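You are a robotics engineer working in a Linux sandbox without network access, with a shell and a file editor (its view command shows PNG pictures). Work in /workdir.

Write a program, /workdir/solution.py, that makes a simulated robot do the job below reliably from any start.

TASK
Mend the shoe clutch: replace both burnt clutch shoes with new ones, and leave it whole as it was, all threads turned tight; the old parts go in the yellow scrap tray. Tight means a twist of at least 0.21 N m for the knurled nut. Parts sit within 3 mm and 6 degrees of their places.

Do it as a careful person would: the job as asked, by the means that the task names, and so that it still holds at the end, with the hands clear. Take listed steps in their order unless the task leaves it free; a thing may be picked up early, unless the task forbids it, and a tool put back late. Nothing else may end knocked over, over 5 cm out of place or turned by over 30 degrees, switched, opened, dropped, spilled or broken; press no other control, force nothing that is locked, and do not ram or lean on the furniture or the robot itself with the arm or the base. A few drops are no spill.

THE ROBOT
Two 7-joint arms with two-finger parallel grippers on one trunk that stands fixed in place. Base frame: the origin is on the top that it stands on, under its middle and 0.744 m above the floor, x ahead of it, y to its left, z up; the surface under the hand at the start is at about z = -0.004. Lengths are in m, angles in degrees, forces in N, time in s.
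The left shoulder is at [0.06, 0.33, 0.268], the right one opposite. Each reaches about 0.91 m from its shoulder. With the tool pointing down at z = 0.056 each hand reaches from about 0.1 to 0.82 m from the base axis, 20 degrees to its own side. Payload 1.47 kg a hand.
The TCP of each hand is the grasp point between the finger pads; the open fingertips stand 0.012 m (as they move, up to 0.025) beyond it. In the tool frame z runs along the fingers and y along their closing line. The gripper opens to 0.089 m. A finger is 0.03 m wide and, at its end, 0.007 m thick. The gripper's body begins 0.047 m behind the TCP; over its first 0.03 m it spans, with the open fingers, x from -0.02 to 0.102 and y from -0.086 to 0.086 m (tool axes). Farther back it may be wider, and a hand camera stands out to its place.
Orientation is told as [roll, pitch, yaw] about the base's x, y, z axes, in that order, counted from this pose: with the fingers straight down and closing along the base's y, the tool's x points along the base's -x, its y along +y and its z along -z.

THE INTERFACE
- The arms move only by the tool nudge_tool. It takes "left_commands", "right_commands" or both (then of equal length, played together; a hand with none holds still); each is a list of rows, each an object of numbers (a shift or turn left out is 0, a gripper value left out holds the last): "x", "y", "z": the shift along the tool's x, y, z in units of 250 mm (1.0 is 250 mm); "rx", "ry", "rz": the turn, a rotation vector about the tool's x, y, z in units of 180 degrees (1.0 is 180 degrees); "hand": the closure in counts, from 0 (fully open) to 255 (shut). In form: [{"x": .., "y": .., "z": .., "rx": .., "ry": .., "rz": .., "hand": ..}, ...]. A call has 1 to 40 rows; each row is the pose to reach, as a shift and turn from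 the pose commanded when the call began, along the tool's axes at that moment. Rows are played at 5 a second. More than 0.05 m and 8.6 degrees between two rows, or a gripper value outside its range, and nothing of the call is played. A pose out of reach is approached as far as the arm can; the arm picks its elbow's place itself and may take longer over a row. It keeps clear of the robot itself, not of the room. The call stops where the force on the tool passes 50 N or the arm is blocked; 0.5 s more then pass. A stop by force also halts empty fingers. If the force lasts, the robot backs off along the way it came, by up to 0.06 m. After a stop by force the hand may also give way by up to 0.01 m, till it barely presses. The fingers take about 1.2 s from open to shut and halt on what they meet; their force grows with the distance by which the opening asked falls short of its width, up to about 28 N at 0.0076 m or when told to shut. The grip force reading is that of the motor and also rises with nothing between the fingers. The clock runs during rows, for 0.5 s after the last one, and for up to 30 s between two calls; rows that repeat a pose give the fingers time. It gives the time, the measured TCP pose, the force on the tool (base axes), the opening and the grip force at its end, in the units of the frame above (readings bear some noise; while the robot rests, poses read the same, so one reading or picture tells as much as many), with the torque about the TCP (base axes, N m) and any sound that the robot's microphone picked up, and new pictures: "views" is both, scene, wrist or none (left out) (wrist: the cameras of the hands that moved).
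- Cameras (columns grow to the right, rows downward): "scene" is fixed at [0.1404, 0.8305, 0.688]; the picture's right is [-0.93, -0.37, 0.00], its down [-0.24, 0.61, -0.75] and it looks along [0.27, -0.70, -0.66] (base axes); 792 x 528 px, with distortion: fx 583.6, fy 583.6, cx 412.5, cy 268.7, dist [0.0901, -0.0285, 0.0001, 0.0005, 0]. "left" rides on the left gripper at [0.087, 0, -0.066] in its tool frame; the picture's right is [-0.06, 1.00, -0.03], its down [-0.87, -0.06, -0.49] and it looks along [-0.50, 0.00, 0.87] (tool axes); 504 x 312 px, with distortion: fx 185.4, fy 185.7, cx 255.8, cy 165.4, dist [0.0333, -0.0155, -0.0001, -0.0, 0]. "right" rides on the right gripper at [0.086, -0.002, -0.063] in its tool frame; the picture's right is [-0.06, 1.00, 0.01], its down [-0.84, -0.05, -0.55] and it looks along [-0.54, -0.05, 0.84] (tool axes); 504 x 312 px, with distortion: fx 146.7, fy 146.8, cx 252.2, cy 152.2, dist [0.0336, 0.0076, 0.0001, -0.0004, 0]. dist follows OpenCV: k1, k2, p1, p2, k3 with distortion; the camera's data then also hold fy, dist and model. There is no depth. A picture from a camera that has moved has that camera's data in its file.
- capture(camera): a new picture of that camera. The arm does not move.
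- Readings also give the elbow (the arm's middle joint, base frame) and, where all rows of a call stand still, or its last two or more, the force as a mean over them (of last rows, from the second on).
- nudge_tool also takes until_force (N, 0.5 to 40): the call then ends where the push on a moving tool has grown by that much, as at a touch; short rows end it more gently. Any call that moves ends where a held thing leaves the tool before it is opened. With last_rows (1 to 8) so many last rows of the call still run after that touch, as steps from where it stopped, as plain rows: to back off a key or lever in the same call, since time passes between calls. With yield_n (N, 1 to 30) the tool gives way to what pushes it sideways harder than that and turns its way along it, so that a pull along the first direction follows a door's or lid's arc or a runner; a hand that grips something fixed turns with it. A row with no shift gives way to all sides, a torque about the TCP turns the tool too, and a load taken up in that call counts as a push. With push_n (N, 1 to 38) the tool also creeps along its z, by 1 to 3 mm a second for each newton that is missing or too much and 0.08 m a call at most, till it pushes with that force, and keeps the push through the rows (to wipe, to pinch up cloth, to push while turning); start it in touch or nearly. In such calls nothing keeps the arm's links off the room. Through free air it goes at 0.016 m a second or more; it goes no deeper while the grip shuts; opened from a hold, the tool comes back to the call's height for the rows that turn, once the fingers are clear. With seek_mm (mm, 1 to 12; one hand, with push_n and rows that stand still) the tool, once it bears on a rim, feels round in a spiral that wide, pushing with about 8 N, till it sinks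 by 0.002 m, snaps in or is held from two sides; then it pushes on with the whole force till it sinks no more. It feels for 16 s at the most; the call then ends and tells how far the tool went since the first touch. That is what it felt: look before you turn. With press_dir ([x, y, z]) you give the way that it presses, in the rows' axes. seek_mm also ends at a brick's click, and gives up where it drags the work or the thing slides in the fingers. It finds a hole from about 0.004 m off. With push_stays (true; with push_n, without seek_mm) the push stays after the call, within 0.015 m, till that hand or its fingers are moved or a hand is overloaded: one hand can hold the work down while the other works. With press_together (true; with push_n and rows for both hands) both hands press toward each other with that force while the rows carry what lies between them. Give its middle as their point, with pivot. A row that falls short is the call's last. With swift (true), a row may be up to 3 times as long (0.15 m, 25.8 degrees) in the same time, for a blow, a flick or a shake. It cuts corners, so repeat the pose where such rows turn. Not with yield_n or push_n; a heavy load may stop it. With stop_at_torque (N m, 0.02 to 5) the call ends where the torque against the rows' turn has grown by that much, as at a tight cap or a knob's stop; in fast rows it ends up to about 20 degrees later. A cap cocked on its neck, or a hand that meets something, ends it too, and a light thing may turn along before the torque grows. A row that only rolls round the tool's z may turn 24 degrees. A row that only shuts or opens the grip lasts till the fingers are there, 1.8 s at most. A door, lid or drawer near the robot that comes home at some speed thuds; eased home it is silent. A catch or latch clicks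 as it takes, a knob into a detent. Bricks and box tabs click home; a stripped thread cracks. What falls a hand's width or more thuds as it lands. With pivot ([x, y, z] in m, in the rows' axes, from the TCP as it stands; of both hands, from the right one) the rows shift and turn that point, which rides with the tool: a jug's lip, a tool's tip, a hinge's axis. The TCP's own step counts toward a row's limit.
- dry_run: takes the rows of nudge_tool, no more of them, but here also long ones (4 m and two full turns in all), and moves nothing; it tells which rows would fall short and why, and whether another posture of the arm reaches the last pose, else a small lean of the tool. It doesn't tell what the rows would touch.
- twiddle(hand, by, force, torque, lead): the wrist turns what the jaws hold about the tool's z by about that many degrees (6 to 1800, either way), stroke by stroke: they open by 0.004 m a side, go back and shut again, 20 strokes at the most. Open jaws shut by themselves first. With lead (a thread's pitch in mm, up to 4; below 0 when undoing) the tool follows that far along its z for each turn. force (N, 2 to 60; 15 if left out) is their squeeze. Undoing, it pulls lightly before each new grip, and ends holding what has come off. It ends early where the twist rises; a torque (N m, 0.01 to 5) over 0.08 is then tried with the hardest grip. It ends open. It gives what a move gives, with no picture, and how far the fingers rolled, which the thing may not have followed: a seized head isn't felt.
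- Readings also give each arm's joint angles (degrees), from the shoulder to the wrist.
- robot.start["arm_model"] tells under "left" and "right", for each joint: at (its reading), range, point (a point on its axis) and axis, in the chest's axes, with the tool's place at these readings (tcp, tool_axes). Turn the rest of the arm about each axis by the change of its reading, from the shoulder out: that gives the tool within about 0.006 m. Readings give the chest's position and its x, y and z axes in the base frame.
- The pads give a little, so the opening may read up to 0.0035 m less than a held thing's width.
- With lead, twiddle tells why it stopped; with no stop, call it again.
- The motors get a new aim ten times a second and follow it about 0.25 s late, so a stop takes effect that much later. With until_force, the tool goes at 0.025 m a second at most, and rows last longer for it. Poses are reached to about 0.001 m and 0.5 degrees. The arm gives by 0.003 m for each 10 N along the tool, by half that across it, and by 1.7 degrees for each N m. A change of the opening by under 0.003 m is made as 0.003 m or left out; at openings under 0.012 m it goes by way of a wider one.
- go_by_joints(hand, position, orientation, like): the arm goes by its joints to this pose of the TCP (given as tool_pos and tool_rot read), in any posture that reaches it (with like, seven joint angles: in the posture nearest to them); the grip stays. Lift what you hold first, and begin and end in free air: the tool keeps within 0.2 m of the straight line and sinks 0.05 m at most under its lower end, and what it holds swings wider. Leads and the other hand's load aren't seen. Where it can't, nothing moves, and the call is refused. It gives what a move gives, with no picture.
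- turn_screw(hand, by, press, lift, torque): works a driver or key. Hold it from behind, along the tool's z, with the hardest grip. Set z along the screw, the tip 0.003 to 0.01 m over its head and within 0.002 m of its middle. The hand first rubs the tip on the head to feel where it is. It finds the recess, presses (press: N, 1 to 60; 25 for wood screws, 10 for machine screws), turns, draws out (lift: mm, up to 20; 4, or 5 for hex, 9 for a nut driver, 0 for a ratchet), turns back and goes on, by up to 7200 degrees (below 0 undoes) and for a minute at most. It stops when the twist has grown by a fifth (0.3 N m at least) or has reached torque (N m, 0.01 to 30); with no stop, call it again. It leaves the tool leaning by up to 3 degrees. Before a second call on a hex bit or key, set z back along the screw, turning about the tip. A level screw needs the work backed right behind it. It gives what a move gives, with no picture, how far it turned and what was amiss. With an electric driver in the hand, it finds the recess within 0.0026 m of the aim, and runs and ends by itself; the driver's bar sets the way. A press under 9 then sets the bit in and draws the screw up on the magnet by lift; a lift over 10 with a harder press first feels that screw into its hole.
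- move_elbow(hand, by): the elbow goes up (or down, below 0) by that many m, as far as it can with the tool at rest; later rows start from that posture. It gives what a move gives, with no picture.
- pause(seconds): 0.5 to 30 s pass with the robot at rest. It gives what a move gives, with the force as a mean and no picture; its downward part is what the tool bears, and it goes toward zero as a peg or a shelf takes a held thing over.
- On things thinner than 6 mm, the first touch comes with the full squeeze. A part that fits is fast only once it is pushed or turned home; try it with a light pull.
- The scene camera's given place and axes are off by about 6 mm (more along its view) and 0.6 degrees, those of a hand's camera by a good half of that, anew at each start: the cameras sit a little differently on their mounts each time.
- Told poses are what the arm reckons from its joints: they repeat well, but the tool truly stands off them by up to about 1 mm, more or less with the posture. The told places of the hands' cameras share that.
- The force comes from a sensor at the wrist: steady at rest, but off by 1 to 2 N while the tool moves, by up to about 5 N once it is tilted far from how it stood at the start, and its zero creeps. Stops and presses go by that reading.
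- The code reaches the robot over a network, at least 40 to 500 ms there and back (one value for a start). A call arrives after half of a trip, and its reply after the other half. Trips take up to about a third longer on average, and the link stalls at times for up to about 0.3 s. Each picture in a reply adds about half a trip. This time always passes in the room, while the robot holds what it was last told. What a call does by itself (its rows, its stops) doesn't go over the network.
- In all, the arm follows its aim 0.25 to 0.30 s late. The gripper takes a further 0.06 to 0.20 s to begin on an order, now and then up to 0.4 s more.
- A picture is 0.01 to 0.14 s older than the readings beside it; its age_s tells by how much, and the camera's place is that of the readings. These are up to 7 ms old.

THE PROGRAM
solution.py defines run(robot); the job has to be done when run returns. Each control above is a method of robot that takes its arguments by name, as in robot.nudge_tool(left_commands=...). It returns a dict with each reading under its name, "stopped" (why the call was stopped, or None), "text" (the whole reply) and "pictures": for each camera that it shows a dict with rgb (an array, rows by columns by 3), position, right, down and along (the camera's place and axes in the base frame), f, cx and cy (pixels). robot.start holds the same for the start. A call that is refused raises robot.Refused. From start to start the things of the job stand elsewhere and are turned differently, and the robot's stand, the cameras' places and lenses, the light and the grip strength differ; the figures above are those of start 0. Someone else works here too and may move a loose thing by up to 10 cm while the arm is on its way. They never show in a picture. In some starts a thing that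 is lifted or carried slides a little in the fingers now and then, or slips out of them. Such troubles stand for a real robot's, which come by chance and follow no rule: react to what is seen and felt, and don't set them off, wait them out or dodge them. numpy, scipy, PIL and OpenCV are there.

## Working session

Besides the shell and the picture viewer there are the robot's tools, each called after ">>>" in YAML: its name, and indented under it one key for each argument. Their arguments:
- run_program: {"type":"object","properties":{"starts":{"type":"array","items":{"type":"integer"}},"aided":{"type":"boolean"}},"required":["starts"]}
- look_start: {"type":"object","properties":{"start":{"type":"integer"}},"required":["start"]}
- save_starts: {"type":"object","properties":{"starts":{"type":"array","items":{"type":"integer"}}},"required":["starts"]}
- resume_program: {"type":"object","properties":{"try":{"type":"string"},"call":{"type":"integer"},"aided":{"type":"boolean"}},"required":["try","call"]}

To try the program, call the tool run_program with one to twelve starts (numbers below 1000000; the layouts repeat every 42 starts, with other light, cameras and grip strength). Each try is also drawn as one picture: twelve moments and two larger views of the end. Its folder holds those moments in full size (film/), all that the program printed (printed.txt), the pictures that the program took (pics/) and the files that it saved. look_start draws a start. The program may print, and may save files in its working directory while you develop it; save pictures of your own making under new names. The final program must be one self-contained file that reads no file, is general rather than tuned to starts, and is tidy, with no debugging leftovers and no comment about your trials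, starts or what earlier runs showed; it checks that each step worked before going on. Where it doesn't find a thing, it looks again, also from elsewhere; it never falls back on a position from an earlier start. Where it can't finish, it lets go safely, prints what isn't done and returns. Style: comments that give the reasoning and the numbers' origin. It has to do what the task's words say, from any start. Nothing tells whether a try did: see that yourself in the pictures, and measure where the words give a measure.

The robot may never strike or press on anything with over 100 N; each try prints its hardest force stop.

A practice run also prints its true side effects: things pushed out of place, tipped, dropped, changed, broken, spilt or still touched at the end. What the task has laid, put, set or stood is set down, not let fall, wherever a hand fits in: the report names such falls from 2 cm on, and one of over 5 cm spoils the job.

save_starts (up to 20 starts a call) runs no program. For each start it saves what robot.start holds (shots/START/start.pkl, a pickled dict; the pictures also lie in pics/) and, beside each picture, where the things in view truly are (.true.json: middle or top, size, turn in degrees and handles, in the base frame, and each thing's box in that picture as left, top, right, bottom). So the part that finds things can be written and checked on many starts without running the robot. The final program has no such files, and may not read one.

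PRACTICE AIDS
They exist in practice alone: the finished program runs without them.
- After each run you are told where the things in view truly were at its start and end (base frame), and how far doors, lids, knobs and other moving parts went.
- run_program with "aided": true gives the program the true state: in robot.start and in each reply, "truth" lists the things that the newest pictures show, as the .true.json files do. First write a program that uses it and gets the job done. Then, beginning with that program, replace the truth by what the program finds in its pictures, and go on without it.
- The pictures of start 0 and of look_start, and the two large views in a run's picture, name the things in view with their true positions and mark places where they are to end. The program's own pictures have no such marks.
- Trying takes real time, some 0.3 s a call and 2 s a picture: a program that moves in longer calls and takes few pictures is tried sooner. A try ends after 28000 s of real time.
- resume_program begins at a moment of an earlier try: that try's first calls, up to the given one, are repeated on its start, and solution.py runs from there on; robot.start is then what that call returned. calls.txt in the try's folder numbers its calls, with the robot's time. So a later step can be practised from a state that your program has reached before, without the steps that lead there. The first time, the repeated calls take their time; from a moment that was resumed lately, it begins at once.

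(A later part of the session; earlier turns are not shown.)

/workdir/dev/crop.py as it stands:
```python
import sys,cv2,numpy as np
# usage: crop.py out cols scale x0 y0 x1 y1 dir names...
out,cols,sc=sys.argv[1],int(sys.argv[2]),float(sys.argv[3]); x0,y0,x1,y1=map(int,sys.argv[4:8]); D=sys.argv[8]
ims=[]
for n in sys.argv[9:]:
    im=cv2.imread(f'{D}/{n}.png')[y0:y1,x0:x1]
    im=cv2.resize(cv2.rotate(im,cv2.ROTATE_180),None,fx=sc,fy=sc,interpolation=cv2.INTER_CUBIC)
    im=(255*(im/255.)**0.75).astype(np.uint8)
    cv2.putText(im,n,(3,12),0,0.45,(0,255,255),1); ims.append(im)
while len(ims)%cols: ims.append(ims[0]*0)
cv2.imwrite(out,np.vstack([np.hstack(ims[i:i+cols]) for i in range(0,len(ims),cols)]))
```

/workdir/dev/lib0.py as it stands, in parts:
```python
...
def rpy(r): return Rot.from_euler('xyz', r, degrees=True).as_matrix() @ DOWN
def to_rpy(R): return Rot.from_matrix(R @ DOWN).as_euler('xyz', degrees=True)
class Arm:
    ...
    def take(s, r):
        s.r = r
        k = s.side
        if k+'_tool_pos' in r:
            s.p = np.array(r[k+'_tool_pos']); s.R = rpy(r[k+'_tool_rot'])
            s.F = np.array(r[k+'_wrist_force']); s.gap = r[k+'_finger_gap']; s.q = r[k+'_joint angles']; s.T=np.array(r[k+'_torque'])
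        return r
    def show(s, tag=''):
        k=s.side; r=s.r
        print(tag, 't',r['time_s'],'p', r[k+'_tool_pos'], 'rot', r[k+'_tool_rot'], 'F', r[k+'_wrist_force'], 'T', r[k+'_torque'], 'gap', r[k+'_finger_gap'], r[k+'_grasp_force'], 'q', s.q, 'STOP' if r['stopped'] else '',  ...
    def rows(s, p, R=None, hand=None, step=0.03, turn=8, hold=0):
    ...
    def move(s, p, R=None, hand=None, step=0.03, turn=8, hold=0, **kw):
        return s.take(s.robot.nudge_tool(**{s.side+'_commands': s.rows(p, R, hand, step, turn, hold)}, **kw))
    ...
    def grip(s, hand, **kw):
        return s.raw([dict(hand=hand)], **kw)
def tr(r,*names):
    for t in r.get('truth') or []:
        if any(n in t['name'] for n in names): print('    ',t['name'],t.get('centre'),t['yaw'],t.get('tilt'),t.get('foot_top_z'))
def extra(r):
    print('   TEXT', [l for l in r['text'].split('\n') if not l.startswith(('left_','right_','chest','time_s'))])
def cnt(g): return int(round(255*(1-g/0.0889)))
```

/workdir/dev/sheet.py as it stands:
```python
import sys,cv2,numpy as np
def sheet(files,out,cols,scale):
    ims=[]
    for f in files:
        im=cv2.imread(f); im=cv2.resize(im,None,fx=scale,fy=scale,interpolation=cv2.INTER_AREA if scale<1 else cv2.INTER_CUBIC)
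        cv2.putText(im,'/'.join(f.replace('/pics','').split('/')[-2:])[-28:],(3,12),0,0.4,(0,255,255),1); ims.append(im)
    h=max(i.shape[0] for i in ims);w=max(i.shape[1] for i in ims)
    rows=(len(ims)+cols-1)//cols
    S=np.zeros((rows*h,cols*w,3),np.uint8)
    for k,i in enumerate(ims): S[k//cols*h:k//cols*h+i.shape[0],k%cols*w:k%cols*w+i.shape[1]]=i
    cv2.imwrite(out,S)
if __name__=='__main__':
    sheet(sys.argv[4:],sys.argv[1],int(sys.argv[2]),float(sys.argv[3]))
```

View /workdir/dev/s1.png

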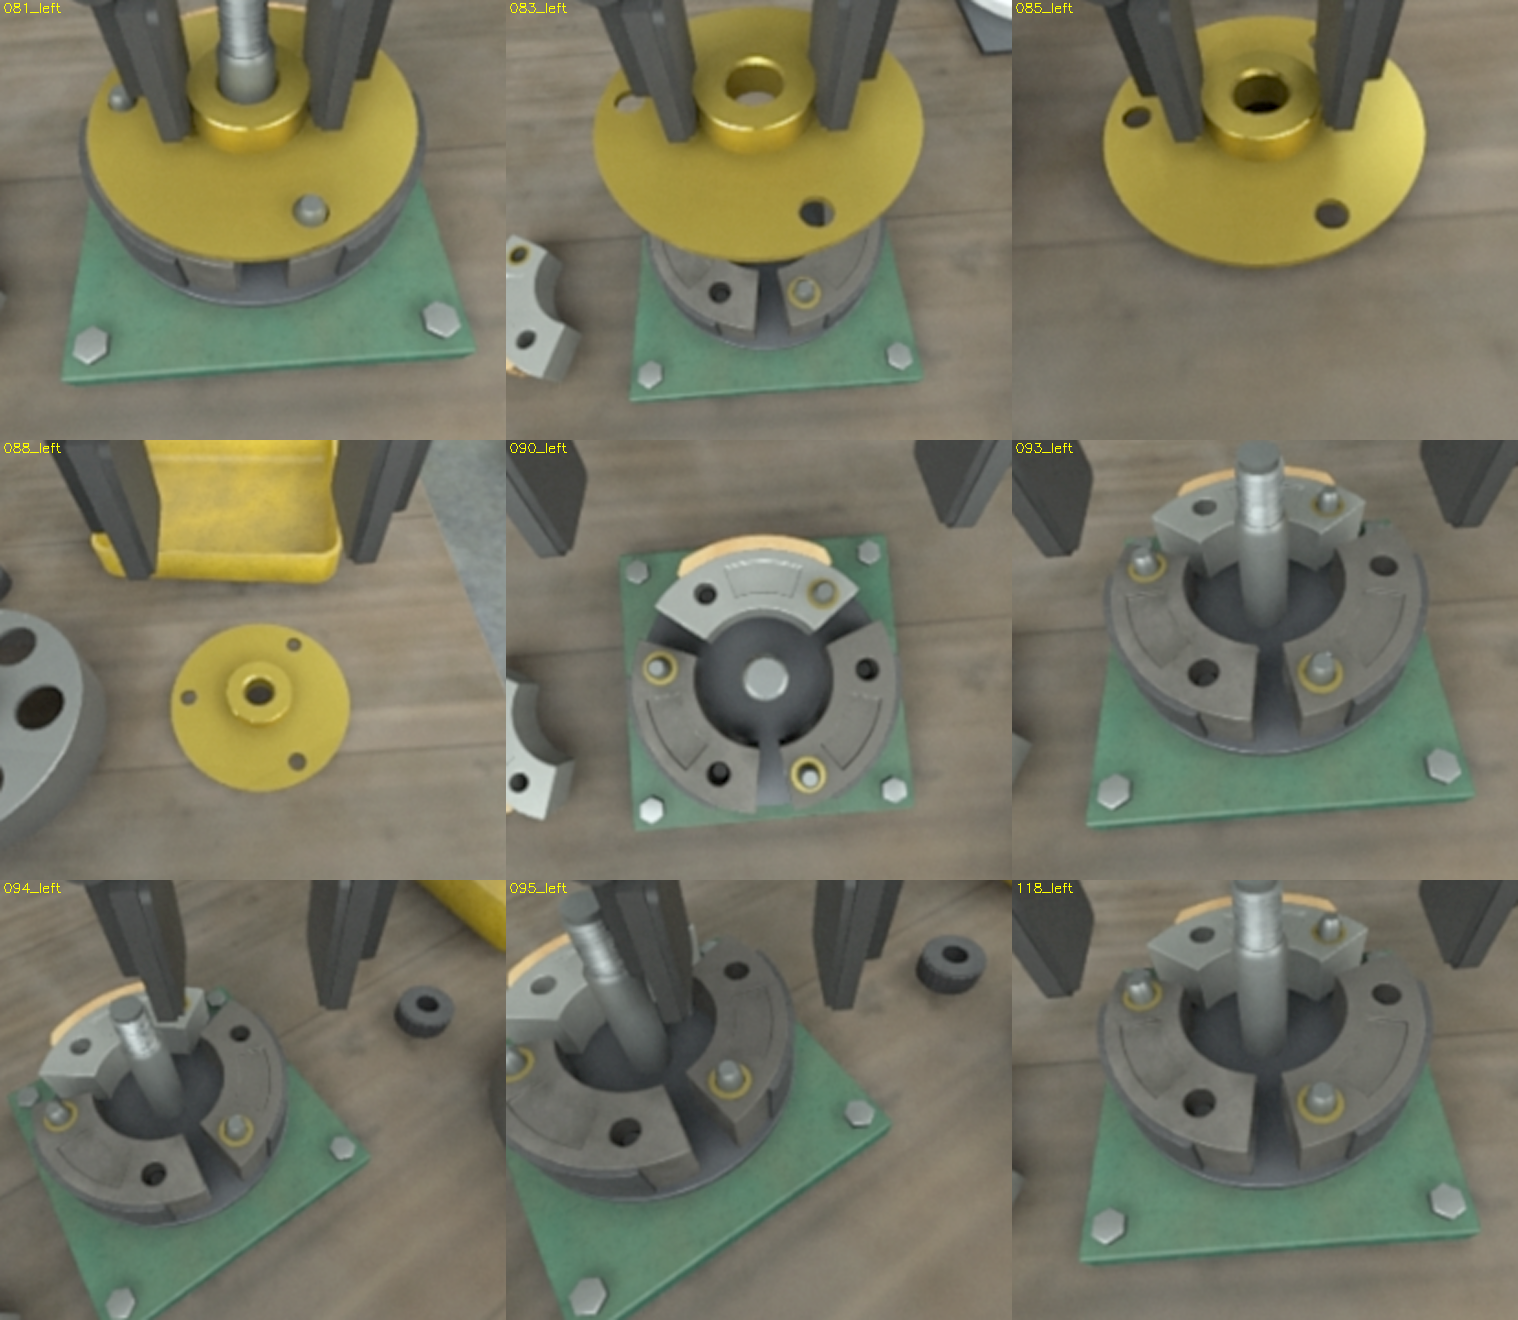

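```bash
cd /workdir
python3 - <<'E'
import pickle,numpy as np,sys
sys.path.insert(0,'dev')
from lib0 import *
A=[]
for s in list(range(44))+[84]:
    d=pickle.load(open(f'shots/{s}/start.pkl','rb'))
    for k in ('left','right'):
        R=rpy(d[k+'_tool_rot']);p=np.array(d[k+'_tool_pos']);c=d['pictures'][k]
        A.append(np.r_[R.T@(c['position']-p),R.T@c['along'],R.T@c['right'],c['f'],c['cx'],c['cy'],c['dist'][:2],c['rgb'].shape[:2],p,c['age_s']]); assert c['model']=='radial'
A=np.array(A);np.set_printoptions(precision=3,suppress=True,linewidth=200)
print(A.min(0));print(A.max(0))
E
python3 dev/sheet.py dev/s1.png 3 0.66 $(for i in 23 28 30 33 32 39; do echo shots/$i/pics/000_scene.png; done)
tail -1 runs/009_start0/calls.txt; cat dev/lib0.py > solution.py; cat >> solution.py <<'E'
def run(robot):
    r=robot.pause(seconds=0.5); robot.start.update(r)
    L = Arm(robot,'left'); R = Arm(robot,'right')
    c=np.array([0.285,0.1013,0])
    def look(z):
        for yaw in (-90,-180,-270):
            Rr=rpy([0,25,yaw]); cam=c+[0,0,z+0.155]
            L.move(cam-Rr@np.array([0.087,0,-0.066]),Rr,hand=0,views='wrist',hold=1)
        for yaw in (-270,-180,-90):
            L.move(c+[0,0,z+0.04],rpy([0,0,yaw]),views='wrist',hold=1)
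    L.move(c+[0,0,0.13])
    L.take(robot.move_elbow(hand='left',by=0.3)); L.show('elbow'); extra(L.r)
    for ang,yaw,dest in ((60,-120,[0.22,0.42]),(-60,-240,[0.275,0.415])):
        u=np.array([np.cos(np.radians(ang)),np.sin(np.radians(ang)),0])
        g=c+0.038*u
        L.move(g+[0,0,0.12],rpy([0,0,yaw]),hand=cnt(0.085))
        L.move(g+[0,0,0.075],views='wrist',hold=1); L.show('above')
        L.move(g+[0,0,0.052],until_force=4,views='wrist'); L.show('down')
        L.grip(255, views='wrist'); L.show('shoe')
        L.move(L.p+[0,0,0.035], until_force=20, views='wrist'); L.show('lift'); tr(L.r,'burnt')
        L.move(L.p+[0,0,0.04])
        L.move(dest+[0.13],rpy([0,0,-187])); L.move(dest+[0.05],views='wrist'); L.show()
        L.move(dest+[0.015], until_force=3, step=0.002); L.show()
        L.grip(0); L.move(dest+[0.13],views='wrist'); tr(L.r,'burnt','tray')
    L.move(c+[0,0,0.13])
    look(0.045)
    L.move([0.3,0.15,0.2],rpy([0,0,-180]))
    for p in ([0.22,0.3,0.06],[0.19,0.3,0.06],[0.05,0.06,0.02],[0.9,0.3,0.06]):
        r=robot.dry_run(left_commands=L.rows(p,step=1)); print(r)
E
```

```text
[  0.084  -0.006  -0.07   -0.59   -0.068   0.807  -0.102   0.993  -0.108 143.8   236.9   146.6     0.002  -0.041 312.    504.      0.306  -0.331   0.275   0.016]
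[  0.096   0.007  -0.063  -0.442   0.07    0.896   0.109   1.      0.093 209.4   267.1   165.4     0.081   0.01  312.    504.      0.483   0.536   0.387   0.138]
91 454.1 s nudge_tool
```

View /workdir/dev/s1.png

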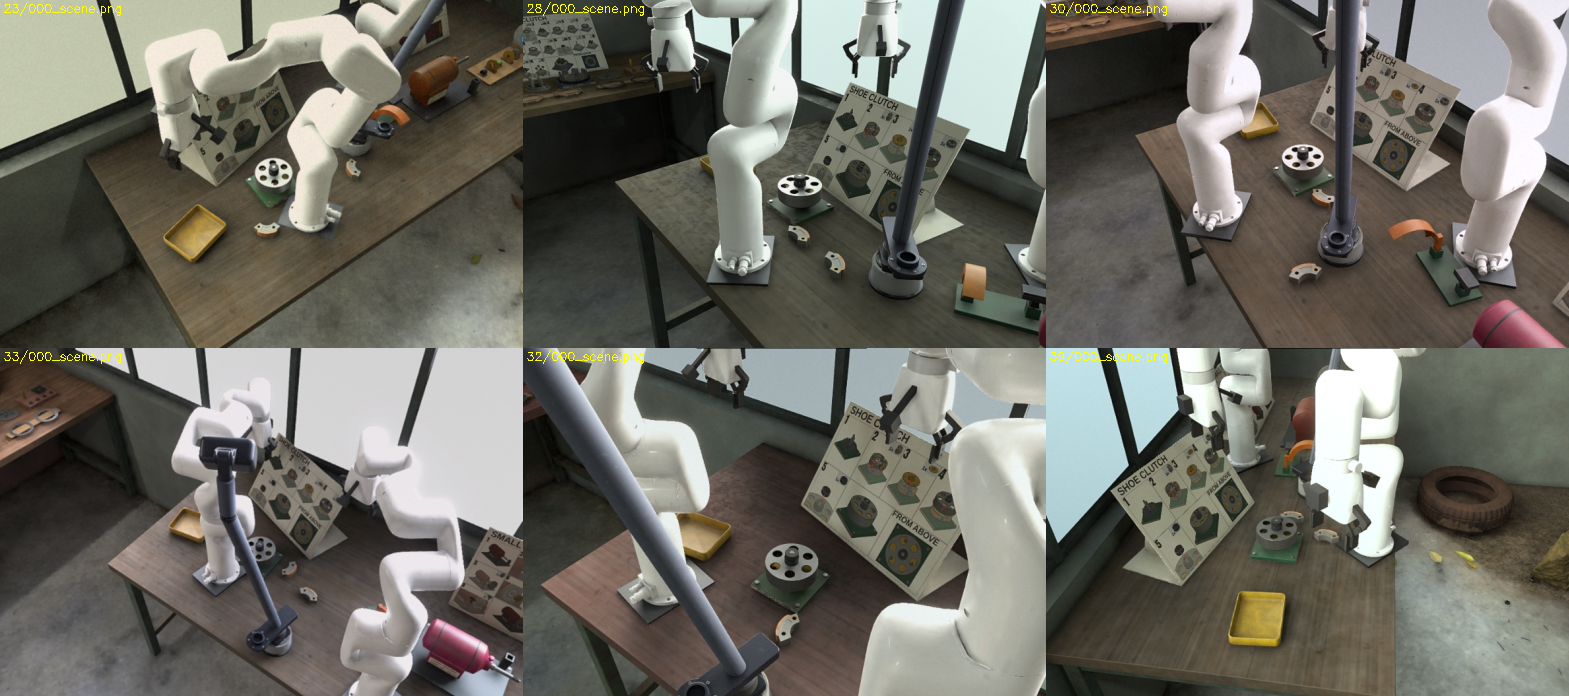

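>>> resume_program:
  try: "runs/009_start0"
  call: 91
  aided: true

```text
start 0: the program ran to its end; ended at 519 s after 37 calls; force stops 4, the hardest at 90 N; side effects: sc scrap was pushed out of place; picture: runs/010_start0/film.png
truly, at the start (base frame, m): side plate middle [0.284, 0.101, 0.056], turned -90.0 degrees; clutch drum middle [0.285, 0.101, 0.055], turned -90.0 degrees; relined clutch shoe middle [0.305, -0.019, 0.006], turned -68.0 degrees; relined clutch shoe middle [0.233, -0.16, 0.006], turned -24.0 degrees; knurled nut middle [0.285, 0.101, 0.085], turned -90.0 degrees; burnt clutch shoe middle [0.301, 0.13, 0.04], turned 60.0 degrees; yellow scrap tray top [0.249, 0.406, 0.0], turned -97.0 degrees; leaflet middle [0.569, -0.004, 0.128], turned -97.0 degrees; yellow scrap tray middle [0.249, 0.406, 0.01], turned -97.0 degrees; wheel hood middle [0.291, -0.361, 0.067], turned -84.0 degrees
truly, at the end (base frame, m): side plate middle [0.298, 0.005, 0.01], turned 45.0 degrees; clutch drum middle [0.4, 0.28, 0.019], turned -90.0 degrees; relined clutch shoe middle [0.306, -0.022, 0.006], turned -72.0 degrees; relined clutch shoe middle [0.233, -0.16, 0.006], turned -24.0 degrees; relined clutch shoe middle [0.25, 0.101, 0.04], turned -180.0 degrees; knurled nut middle [0.3, 0.25, 0.002], turned -93.0 degrees; burnt clutch shoe middle [0.287, 0.415, 0.013], turned -86.0 degrees; burnt clutch shoe middle [0.177, 0.42, 0.017], turned 43.0 degrees; yellow scrap tray top [0.2, 0.423, 0.0], turned -94.0 degrees; wheel hood middle [0.291, -0.361, 0.067], turned -84.0 degrees; leaflet middle [0.569, -0.004, 0.128], turned -97.0 degrees; tool rest middle [0.364, -0.464, 0.035], turned -84.0 degrees; yellow scrap tray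 middle [0.2, 0.423, 0.01], turned -94.0 degrees; peg holder middle [0.358, -0.409, 0.013], turned -84.0 degrees
.409, 0.013], 'size': [0.15, 0.08, 0.034], 'yaw': -84.0, 'tilt': 0, 'foot_top_z': [-0.004, 0.03]}], 'pictures': {}}
{'stopped': None, 'text': 'left hand would fall short: row 1 (row 1: joint 1 at its end (1 is at the shoulder); short by 0.128 m and 0.0 degrees; no clear posture reaches the last pose from here)', 'left hand would fall short': 'row 1 (row 1: joint 1 at its end (1 is at the shoulder); short by 0.128 m and 0.0 degrees; no clear posture reaches the last pose from here)', 'truth': [{'name': 'side plate', 'centre': [0.298, 0.005, 0.01], 'size': [0.094, 0.093, 0.013], 'yaw': 45.0, 'tilt': 172, 'foot_top_z': [-0.005, 0.026]}, {'name': 'clutch drum', 'centre': [0.4, 0.28, 0.019], 'size': [0.116, 0.116, 0.047], 'yaw': -90.0, 'tilt': 0, 'foot_top_z': [-0.004, 0.043]}, {'name': 'relined clutch shoe', 'centre': [0.306, -0.022, 0.006], 'size': [0.038, 0.077, 0.02], 'yaw': -72.0, 'tilt': 0, 'foot_top_z': [-0.004, 0.016]}, {'name': 'relined clutch shoe', 'centre': [0.233, -0.16, 0.006], 'size': [0.038, 0.077, 0.02], 'yaw': -24.0, 'tilt': 0, 'foot_top_z': [-0.004, 0.016]}, {'name': 'relined clutch shoe', 'centre': [0.25, 0.101, 0.04], 'size': [0.038, 0.077, 0.02], 'yaw': -180.0, 'tilt': 0, 'foot_top_z': [0.03, 0.05]}, {'name': 'knurled nut', 'centre': [0.3, 0.25, 0.002], 'size': [0.03, 0.029, 0.013], 'yaw': -93.0, 'tilt': 0, 'foot_top_z': [-0.004, 0.009]}, {'name': 'burnt clutch shoe', 'centre': [0.287, 0.415, 0.013], 'size': [0.035, 0.077, 0.02], 'yaw': -86.0, 'tilt': 90, 'foot_top_z': [-0.01, 0.036]}, {'name': 'burnt clutch shoe', 'centre': [0.177, 0.42, 0.017], 'size': [0.035, 0.077, 0.02], 'yaw': 43.0, 'tilt': 90, 'foot_top_z': [-0.001, 0.035]}, {'name': 'yellow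 scrap tray', 'top': [0.2, 0.423, 0.0], 'size': [0.14, 0.11], 'yaw': -94.0}, {'name': 'wheel hood', 'centre': [0.291, -0.361, 0.067], 'size': [0.032, 0.13, 0.128], 'yaw': -84.0, 'tilt': 3, 'foot_top_z': [0.0, 0.134]}, {'name': 'leaflet', 'centre': [0.569, -0.004, 0.128], 'size': [0.42, 0.193, 0.265], 'yaw': -97.0, 'tilt': 0, 'foot_top_z': [-0.004, 0.261]}, {'name': 'tool rest', 'centre': [0.364, -0.464, 0.035], 'size': [0.048, 0.032, 0.059], 'yaw': -84.0, 'tilt': 0, 'foot_top_z': [0.006, 0.065]}, {'name': 'yellow scrap tray', 'centre': [0.2, 0.423, 0.01], 'size': [0.15, 0.12, 0.028], 'yaw': -94.0, 'tilt': 0, 'foot_top_z': [-0.004, 0.024]}, {'name': 'peg holder', 'centre': [0.358, -0.409, 0.013], 'size': [0.15, 0.08, 0.034], 'yaw': -84.0, 'tilt': 0, 'foot_top_z': [-0.004, 0.03]}], 'pictures': {}}
```

```bash
ls /workdir/runs/010*/pics | grep png | tr '\n' ' '; grep -v ^look /workdir/runs/010*/printed.txt | cut -c1-190 | head -22
```

```text
118_left.png 124_left.png 125_left.png 126_left.png 127_left.png 130_left.png 133_left.png 136_left.png 137_left.png 138_left.png 139_left.png 142_left.png 145_left.png 147_left.png 149_left.png 150_left.png 151_left.png 152_left.png 153_left.png elbow t 449.3 p [0.2863, 0.1014, 0.1305] rot [3.9, 4.4, -51.9] F [0.2, -0.1, -0.1] T [0.02, 0.03, 0.02] gap 0.0888 0.0 q [175.2, 27.8, -127.4, 150.4, 21.6, 53.4, 157.6]  
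   TEXT ['left hand out of reach, approached as far as the arm can: row 1', 'stops so far: 4, the hardest at 90 N']
above t 453.2 p [0.3036, 0.1342, 0.0758] rot [-0.1, 0.2, -120.2] F [0.3, -0.2, 0.1] T [0.03, 0.05, 0.02] gap 0.0849 0.0 q [155.9, 30.7, -111.5, 157.1, 42.8, 43.9, 67.4]  
down t 455.1 p [0.304, 0.1345, 0.0518] rot [-0.1, 0.2, -120.2] F [0.4, -0.1, -0.1] T [0.01, 0.05, 0.02] gap 0.0849 0.1 q [150.1, 25.5, -104.0, 157.9, 43.3, 37.1, 67.4]  
shoe t 457.4 p [0.3047, 0.1357, 0.0525] rot [-0.1, 0.3, -120.0] F [2.4, 2.7, 0.1] T [0.0, 0.11, 0.05] gap 0.0771 27.1 q [150.1, 25.7, -104.2, 158.0, 43.3, 37.3, 67.4]  
lift t 459.7 p [0.304, 0.1358, 0.0853] rot [-0.1, 0.5, -119.9] F [3.5, 3.5, -4.7] T [0.1, 0.0, 0.07] gap 0.0771 25.9 q [157.3, 32.7, -113.8, 156.8, 42.2, 46.6, 67.6]  
     burnt clutch shoe [0.301, 0.072, 0.04] -60.0 0 [0.03, 0.05]
     burnt clutch shoe [0.301, 0.131, 0.072] 60.0 0 [0.062, 0.083]
 t 465.1 p [0.2204, 0.4197, 0.084] rot [0.3, -0.1, 172.9] F [0.3, -0.3, -1.6] T [0.04, 0.04, 0.02] gap 0.0771 25.5 q [127.5, 60.3, -144.3, 180.8, 36.1, 59.9, -60.1]  
 t 466.5 p [0.2205, 0.4197, 0.0834] rot [0.3, -0.1, 172.9] F [0.3, -0.2, -1.5] T [0.04, 0.04, 0.02] gap 0.0771 25.7 q [127.5, 60.2, -144.2, 180.9, 36.1, 59.8, -60.2]  
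     burnt clutch shoe [0.301, 0.072, 0.04] -60.0 0 [0.03, 0.05]
     burnt clutch shoe [0.177, 0.42, 0.017] 43.0 90 [-0.001, 0.035]
     yellow scrap tray None -94.0 None None
     yellow scrap tray [0.2, 0.423, 0.01] -94.0 0 [-0.004, 0.024]
above t 473.9 p [0.3038, 0.0691, 0.0752] rot [0.0, -0.1, 120.0] F [0.2, 0.0, 0.1] T [-0.01, 0.03, 0.02] gap 0.0849 0.0 q [142.4, 51.0, -95.0, 145.9, 62.0, 61.2, -57.9]  
down t 475.8 p [0.3046, 0.0683, 0.0523] rot [0.0, -0.1, 120.0] F [0.1, -0.2, 0.2] T [0.02, 0.02, 0.02] gap 0.0849 0.2 q [139.3, 50.4, -89.5, 146.0, 65.4, 57.9, -59.3]  
shoe t 477.9 p [0.3039, 0.069, 0.0525] rot [0.1, -0.2, 120.0] F [0.5, -0.6, 0.4] T [-0.01, 0.12, 0.03] gap 0.0771 27.0 q [139.5, 50.4, -89.6, 146.1, 65.3, 58.0, -59.3]  
lift t 480.2 p [0.3041, 0.0689, 0.0873] rot [0.1, -0.2, 120.0] F [0.3, -0.3, -2.0] T [0.03, 0.05, 0.02] gap 0.0771 27.1 q [143.6, 51.4, -97.6, 145.5, 60.4, 63.0, -57.3]  
     burnt clutch shoe [0.302, 0.072, 0.074] -60.0 0 [0.064, 0.084]
     burnt clutch shoe [0.177, 0.42, 0.017] 43.0 90 [-0.001, 0.035]
 t 486.1 p [0.2753, 0.4135, 0.0499] rot [0.1, 0.2, 172.8] F [0.2, 0.0, -1.5] T [-0.01, 0.03, 0.02] gap 0.0771 26.9 q [117.9, 37.7, -124.5, 173.3, 49.4, 41.8, -61.3]  
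 t 487.7 p [0.2755, 0.4145, 0.0466] rot [0.1, 0.2, 172.8] F [0.3, 0.1, -0.1] T [-0.02, 0.04, 0.02] gap 0.0771 26.8 q [117.1, 36.3, -123.7, 173.2, 49.7, 40.5, -61.6] STOP stopped in row 4 (le
```

```bash
cd /workdir; paste runs/009_start0/calls.txt runs/010_start0/calls.txt | sed -n '28,40p;54,66p;88,95p'; grep -o "'text': '[^']*'" runs/010_start0/printed.txt;  grep -o "'text': \"[^\"]*\"" runs/010_start0/printed.txt; ls runs/010_start0/film
```

```text
28 244.3 s twiddle	28 244.3 s twiddle
29 244.6 s capture	29 244.6 s capture
30 268.3 s twiddle	30 268.3 s twiddle
31 269.5 s pause	31 269.5 s pause
32 270.5 s nudge_tool	32 270.5 s nudge_tool
33 307.4 s twiddle	33 307.4 s twiddle
34 307.6 s capture	34 307.6 s capture
35 309.7 s nudge_tool	35 309.7 s nudge_tool
36 311.1 s pause	36 311.1 s pause
37 314.3 s nudge_tool	37 314.3 s nudge_tool
38 316.7 s nudge_tool	38 316.7 s nudge_tool
39 319.4 s nudge_tool	39 319.4 s nudge_tool
40 320.8 s nudge_tool	40 320.8 s nudge_tool
54 353.5 s nudge_tool	54 353.5 s nudge_tool
55 357.0 s nudge_tool	55 357.0 s nudge_tool
56 359.1 s nudge_tool	56 359.1 s nudge_tool
57 360.4 s pause	57 360.4 s pause
58 362.4 s nudge_tool	58 362.4 s nudge_tool
59 364.2 s nudge_tool	59 364.2 s nudge_tool
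60 367.5 s nudge_tool	60 366.7 s nudge_tool
61 370.9 s nudge_tool	61 370.0 s nudge_tool
62 372.6 s nudge_tool	62 371.7 s nudge_tool
63 374.9 s nudge_tool	63 373.3 s nudge_tool
64 376.2 s nudge_tool	64 375.1 s nudge_tool
65 378.0 s nudge_tool	65 376.7 s nudge_tool
66 381.7 s nudge_tool	66 380.4 s nudge_tool
88 443.6 s nudge_tool	88 438.6 s nudge_tool
89 447.1 s nudge_tool	89 439.7 s nudge_tool
90 450.6 s nudge_tool	90 440.8 s nudge_tool
91 454.1 s nudge_tool	91 443.3 s nudge_tool
	92 444.7 s pause
	93 447.9 s nudge_tool
	94 449.3 s move_elbow
	95 451.9 s nudge_tool
'text': 'every row is in reach'
'text': 'left hand would fall short: row 1 (row 1: joint 2, 4 at its end (1 is at the shoulder); short by 0.033 m and 0.0 degrees; another posture of the arm reaches the last pose)'
'text': 'left hand would fall short: row 1 (row 1: joint 1 at its end (1 is at the shoulder); short by 0.128 m and 0.0 degrees; no clear posture reaches the last pose from here)'
'text': "left hand would fall short: row 1 (row 1: the arm would meet the robot's body; short by 0.021 m and 0.0 degrees; no clear posture reaches the last pose from here)"
00_357s.png
01_377s.png
02_377s.png
03_401s.png
04_423s.png
05_423s.png
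06_448s.png
07_448s.png
08_473s.png
09_498s.png
10_498s.png
11_519s.png
```

```bash
cd /workdir && python3 dev/crop.py dev/s1.png 3 2.0 125 60 385 260 runs/010_start0/pics 124_left 126_left 139_left 142_left 147_left 149_left 151_left 152_left 153_left
```

```text
(no output)
```

View /workdir/dev/s1.png

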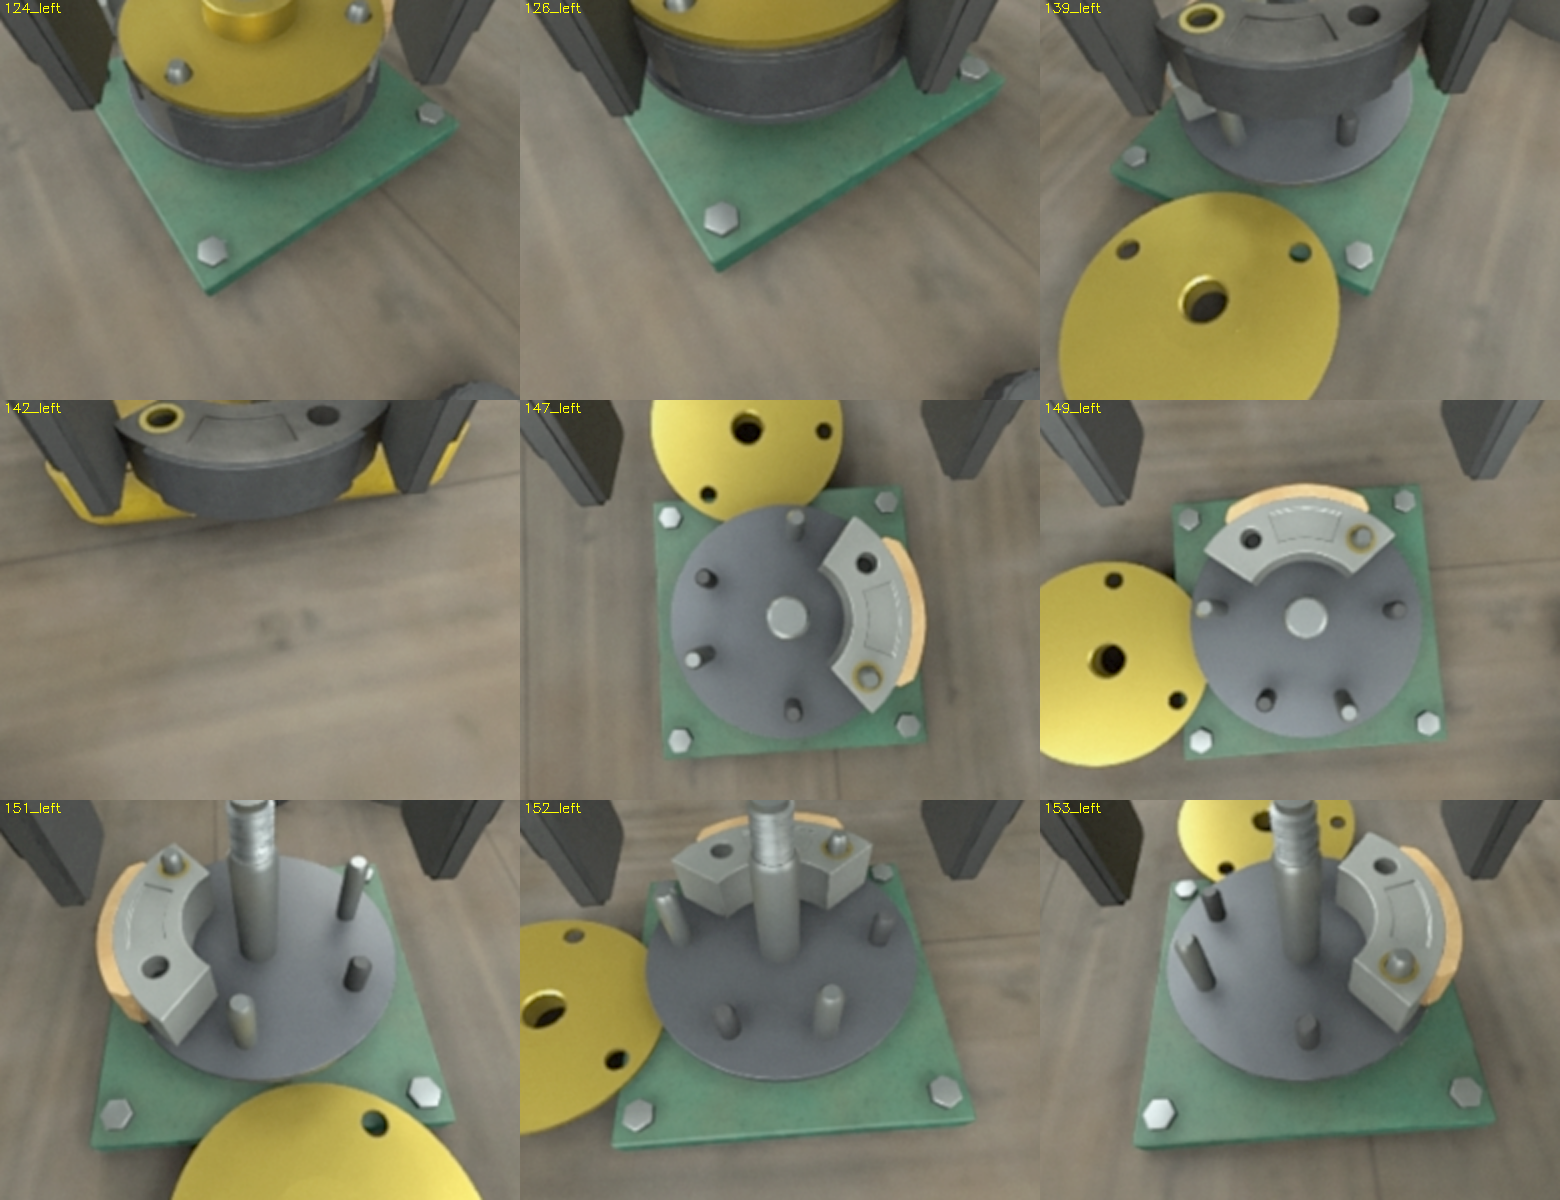

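```bash
cd /workdir
cat > dev/kin.py <<'E'
SHOULDER = {'left': np.array([0.06, 0.33, 0.268]), 'right': np.array([0.06, -0.33, 0.268])}
SIGNS = {'left': np.array([-1, 1, -1, 1, -1, 1, -1]), 'right': np.ones(7)}
UPPER = np.array([0.0525, 0, 0.293]); FORE = np.array([-0.0775, 0, 0.3425]); HAND = np.array([-0.076, 0, 0.2468])
LOW = np.array([-175, -116, -175, -3, -175, -95, -175.]); HIGH = np.array([175, 118, 175, 181, 175, 178, 175.])
def turn(axis, deg):
    a = np.radians(np.asarray(deg, float)); c, s = np.cos(a), np.sin(a)
    i, j = (axis+1) % 3, (axis+2) % 3
    M = np.zeros(a.shape+(3, 3)); M[..., axis, axis] = 1
    M[..., i, i] = M[..., j, j] = c; M[..., i, j] = -s; M[..., j, i] = s
    return M
def fk(side, q):
    q = np.asarray(q)*SIGNS[side]
    R1 = turn(2, q[..., 0]); R2 = R1@turn(1, q[..., 1]); R3 = R2@turn(2, q[..., 2]); R4 = R3@turn(1, q[..., 3])
    R5 = R4@turn(2, q[..., 4]); R6 = R5@turn(1, q[..., 5]); R7 = R6@turn(2, q[..., 6]+180)
    E = SHOULDER[side]+R3@UPPER; W = E+R4@FORE
    return W+R6@HAND, R7, E, W
def wrap(a): return (a+180) % 360-180
def ik(side, p, R, q7=np.arange(-170, 171, 4.0)):
    R6 = R@turn(2, -q7-180)
    v = np.einsum('nji,j->ni', R6, p-SHOULDER[side])-HAND
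    lu, lf = np.linalg.norm(UPPER), np.linalg.norm(FORE)
    out = []
    with np.errstate(invalid='ignore'):
        q4 = np.degrees(np.arccos(((v*v).sum(1)-lu*lu-lf*lf)/(2*lu*lf))+np.arctan2(UPPER[0], UPPER[2])-np.arctan2(FORE[0], FORE[2]))
        v4 = turn(1, -q4)@UPPER+FORE
        for s in (1, -1):
            q6 = np.degrees(s*np.arccos(v4[:, 2]/np.hypot(v[:, 0], v[:, 2]))-np.arctan2(v[:, 0], v[:, 2]))
            v5 = np.einsum('nij,nj->ni', turn(1, q6), v)
            q5 = np.degrees(np.arctan2(0, v4[:, 0])-np.arctan2(v5[:, 1], v5[:, 0]))
            R3 = R6@turn(1, -q6)@turn(2, -q5)@turn(1, -q4)
            for t in (1, -1):
                q2 = t*np.degrees(np.arccos(R3[:, 2, 2]))
                q1 = np.degrees(np.arctan2(t*R3[:, 1, 2], t*R3[:, 0, 2])); q3 = np.degrees(np.arctan2(t*R3[:, 2, 1], -t*R3[:, 2, 0]))
                out.append(np.stack([q1, q2, q3, q4, wrap(q5), wrap(q6), q7], 1))
    Q = np.concatenate(out)*SIGNS[side]
    return Q[((Q > LOW+3) & (Q < HIGH-3)).all(1)]
E
cat > dev/t.py <<'E'
exec(open('dev/lib0.py').read()); exec(open('dev/kin.py').read())
np.set_printoptions(precision=4,suppress=True,linewidth=200)
for q,p in (([142.4, 51.0, -95.0, 145.9, 62.0, 61.2, -57.9],[0.3038, 0.0691, 0.0752]),([16.0, -12.5, 3.0, 172.8, 1.7, 19.3, 17.4],[0.3005, 0.2503, 0.0225]),([-77.0, -90.1, 82.5, 106.2, 86.0, 127.7, 175.3],[0.3285, -0.0199, 0.0694])):
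    P,R,E,W=fk('left',q); print(P-p,to_rpy(R))
np.set_printoptions(precision=0)
Q=ik('left',np.array([0.20,0.28,0.08]),rpy([0,0,-110]),np.arange(-170,171,15.))
for q in Q:
    P,R,E,W=fk('left',q)
    if E[2]>0.25 : print(q,1000*E,1000*W,np.abs(P-[0.2,0.28,0.08]).max()<1e-6)
E
python3 dev/t.py
```

```text
[0.0003 0.0003 0.    ] [  0.0035  -0.1655 119.9886]
[ 0.0005 -0.0003  0.0003] [   0.0449    0.3983 -179.9285]
[-0.0004 -0.     -0.0004] [-0.4744 30.5216 -0.7198]
[-59.  83. 113. 174. 113. -85.   5.] [249. 553. 326.] [168. 211. 327.] True
[-71.  57. 119. 171. 124. -62. -10.] [180. 535. 448.] [187. 205. 327.] True
[-82.  42. 126. 168. 135. -50. -25.] [126. 495. 507.] [207. 204. 327.] True
[-94.  31. 133. 166. 145. -42. -40.] [ 89. 455. 537.] [226. 209. 327.] True
[-109.   24.  142.  164.  156.  -38.  -55.] [ 64. 419. 552.] [244. 218. 327.] True
[-128.   19.  155.  163.  166.  -36.  -70.] [ 46. 385. 560.] [258. 231. 327.] True
[ 161.   21. -151.  163. -163.  -36. -115.] [ 12. 286. 558.] [276. 287. 327.] True
[ 144.   26. -139.  164. -153.  -39. -130.] [  6. 247. 549.] [271. 306. 327.] True
[ 130.   34. -131.  166. -142.  -44. -145.] [  4. 200. 530.] [262. 324. 327.] True
[ 118.   46. -124.  169. -132.  -53. -160.] [ 10. 143. 494.] [249. 338. 327.] True
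[121. -83. -67. 174. 113. -85.   5.] [249. 553. 326.] [168. 211. 327.] True
[109. -57. -61. 171. 124. -62. -10.] [180. 535. 448.] [187. 205. 327.] True
[ 98. -42. -54. 168. 135. -50. -25.] [126. 495. 507.] [207. 204. 327.] True
[ 86. -31. -47. 166. 145. -42. -40.] [ 89. 455. 537.] [226. 209. 327.] True
[ 71. -24. -38. 164. 156. -38. -55.] [ 64. 419. 552.] [244. 218. 327.] True
[ 52. -19. -25. 163. 166. -36. -70.] [ 46. 385. 560.] [258. 231. 327.] True
[ -19.  -21.   29.  163. -163.  -36. -115.] [ 12. 286. 558.] [276. 287. 327.] True
[ -36.  -26.   41.  164. -153.  -39. -130.] [  6. 247. 549.] [271. 306. 327.] True
[ -50.  -34.   49.  166. -142.  -44. -145.] [  4. 200. 530.] [262. 324. 327.] True
[ -62.  -46.   56.  169. -132.  -53. -160.] [ 10. 143. 494.] [249. 338. 327.] True
```

```bash
cd /workdir && cat dev/lib0.py dev/kin.py > solution.py; cat >> solution.py <<'E'
import time
def run(robot):
    L = Arm(robot,'left'); R = Arm(robot,'right')
    def go(A,p,rot,flip=None):
        Q=ik(A.side,np.array(p),rpy(rot)); E=fk(A.side,Q)[2]
        cost=np.abs(Q-A.q).max(1)*0.3+np.abs(Q[:,2])+1000*(E[:,2]<0.35)
        if flip is not None: cost+=1000*((Q[:,5]<0)!=flip)
        q=Q[cost.argmin()]; t=time.time(); t0=A.r['time_s']; dq=np.abs(q-A.q).max()
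        try:
            A.take(robot.go_by_joints(hand=A.side,position=list(p),orientation=list(rot),like=q.tolist()))
            print('go',p,rot,'dq',int(dq),'dt %.1f real %.1f'%(A.r['time_s']-t0,time.time()-t),'q',np.round(q).astype(int),'qerr',np.round(np.abs(A.q-q).max(),1),'perr',np.round(1000*(A.p-p),1),A.r['stopped'] or '', [l for l in A.r['text'].split('\n') if not l.startswith(('left_','right_','chest','time_s')) and 'allow' not in l])
        except robot.Refused as e: print('REFUSED',p,rot,np.round(q),e)
    def dry(A,p,rot=None):
        t=time.time(); r=robot.dry_run(**{A.side+'_commands':A.rows(p,None if rot is None else rpy(rot),step=1,turn=170)}); print('   dry',p,rot,'%.1f'%(time.time()-t),r['text'].replace('left hand would fall short: row 1 (row 1:','').replace('(1 is at the shoulder)','')[:130])
    def cap(k):
        t=time.time(); robot.capture(camera=k); print('cap %.1f'%(time.time()-t))
    go(R,[0.30,-0.15,0.40],[0,15,0]); cap('right')
    go(L,[0.33,0.42,0.40],[0,15,0]); cap('left')
    go(R,[0.28,-0.40,0.40],[0,0,-45])
    go(L,[0.25,0.12,0.40],[0,15,-90]); cap('left')
    go(L,[0.30,0.40,0.16],[0,0,-100])
    go(L,[0.30,0.40,0.15],[0,0,-100])
    go(L,[0.20,0.28,0.16],[0,0,-110],True); cap('left')
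    L.move([0.20,0.28,0.12]); L.show()
    for y in (-170,-110,-170,-60,-110):
        L.move([0.20,0.28,0.12],rpy([0,0,y]),turn=8); L.show()
    go(L,[0.20,0.41,0.06],[0,0,-60],True); cap('left')
    for y in (-120,-60,-30,0,30,60,120):
        dry(L,[0.13,0.37,0.02],[0,0,y])
    for r in (0.14,0.13,0.12,0.11,0.10):
        go(L,[round(0.06+r*0.866,3),round(0.33+r*0.5,3),0.05],[0,0,-60],True)
    go(L,[0.22,0.42,0.2],[0,0,-60],True)
    go(L,[0.05,0.15,0.2],[0,0,-180],True); cap('left')
    for p in ([0,0,0.2],[0.06,0,0.05],[-0.1,0.0,0.05],[-0.09,0.07,0.02],[0.03,0.12,0.02]): dry(L,p)
    dry(L,[0.2,0.28,0.0],[0,0,-110]); dry(L,[0.2,0.05,-0.05],[0,0,-150])
E
```

```text
(no output)
```

>>> run_program:
  starts: [33]

```text
start 33: the program ran to its end; ended at 41 s after 41 calls; force stops 0; side effects: none; picture: runs/011_start33/film.png
truly, at the start (base frame, m): side plate middle [0.195, 0.275, 0.052], turned -80.0 degrees; clutch drum middle [0.195, 0.275, 0.051], turned -80.0 degrees; relined clutch shoe middle [0.207, 0.039, 0.001], turned 3.0 degrees; relined clutch shoe middle [0.237, 0.16, 0.001], turned -84.0 degrees; knurled nut middle [0.195, 0.275, 0.081], turned -80.0 degrees; yellow scrap tray top [0.118, 0.58, -0.005], turned -70.0 degrees; leaflet middle [0.46, 0.336, 0.124], turned -100.0 degrees; wheel hood middle [0.277, -0.226, 0.063], turned -32.0 degrees; tool rest middle [0.403, -0.232, 0.031], turned -32.0 degrees; peg holder middle [0.357, -0.203, 0.008], turned -32.0 degrees; yellow scrap tray middle [0.118, 0.58, 0.005], turned -70.0 degrees
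truly, at the end (base frame, m): side plate middle [0.195, 0.275, 0.052], turned -80.0 degrees; clutch drum middle [0.195, 0.275, 0.051], turned -80.0 degrees; relined clutch shoe middle [0.207, 0.039, 0.001], turned 3.0 degrees; relined clutch shoe middle [0.237, 0.16, 0.001], turned -84.0 degrees; relined clutch shoe middle [0.161, 0.269, 0.035], turned -170.0 degrees; wheel hood middle [0.277, -0.226, 0.063], turned -32.0 degrees; tool rest middle [0.403, -0.232, 0.031], turned -32.0 degrees
pose from here)
   dry [0.13, 0.37, 0.02] [0, 0, 30] 0.4  the arm would meet the robot's body; short by 0.089 m and 89.0 degrees; no clear posture reaches the last pose from here)
   dry [0.13, 0.37, 0.02] [0, 0, 60] 0.4  the arm would meet the robot's body; short by 0.089 m and 119.0 degrees; no clear posture reaches the last pose from here)
   dry [0.13, 0.37, 0.02] [0, 0, 120] 0.6 left hand would fall short: row 1, 2 (row 1: the arm would meet the robot's body; short by 0.044 m and 88.0 degrees; no clear post
REFUSED [0.181, 0.4, 0.05] [0, 0, -60] [ -51.  -13.   17.  165. -172.  -28. -102.] it found no way there; nothing moved
REFUSED [0.173, 0.395, 0.05] [0, 0, -60] [ -49.  -15.   15.  167. -172.  -28. -102.] it found no way there; nothing moved
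REFUSED [0.164, 0.39, 0.05] [0, 0, -60] [ -53.  -17.   16.  169. -170.  -28. -106.] it found no way there; nothing moved
REFUSED [0.155, 0.385, 0.05] [0, 0, -60] [ -51.  -20.   14.  171. -170.  -29. -106.] it found no way there; nothing moved
REFUSED [0.147, 0.38, 0.05] [0, 0, -60] [ -49.  -22.   13.  173. -170.  -29. -106.] it found no way there; nothing moved
go [0.22, 0.42, 0.2] [0, 0, -60] dq 29 dt 5.9 real 1.2 q [ -52  -26   16  146 -172  -60 -102] qerr 1.9 perr [ 0.  -0.5  0.4]  []
go [0.05, 0.15, 0.2] [0, 0, -180] dq 116 dt 3.2 real 2.9 q [  66  -27   18  146 -170  -60 -102] qerr 1.3 perr [-0.6 -0.4  0.2]  []
cap 0.9
   dry [0, 0, 0.2] None 0.4  the arm would meet the robot's body; short by 0.049 m and 0.0 degrees; no clear posture reaches the last pose from here; it does 
   dry [0.06, 0, 0.05] None 0.3  the arm would meet the robot's body; short by 0.033 m and 0.0 degrees; no clear posture reaches the last pose from here; it does 
   dry [-0.1, 0.0, 0.05] None 0.4  the arm would meet the robot's body; short by 0.197 m and 0.0 degrees; no clear posture reaches the last pose from here; it does 
   dry [-0.09, 0.07, 0.02] None 0.3  the arm would meet the robot's body; short by 0.167 m and 0.0 degrees; another posture of the arm reaches the last pose)
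   dry [0.03, 0.12, 0.02] None 0.3  joint 5 at its end ; short by 0.032 m and 0.0 degrees; another posture of the arm reaches the last pose)
   dry [0.2, 0.28, 0.0] [0, 0, -110] 0.9  the arm would meet the robot's body; short by 0.212 m and 53.0 degrees; no clear posture reaches the last pose from here; it does
   dry [0.2, 0.05, -0.05] [0, 0, -150] 0.3  joint 5 at its end ; short by 0.161 m and 16.0 degrees; another posture of the arm reaches the last pose)
```

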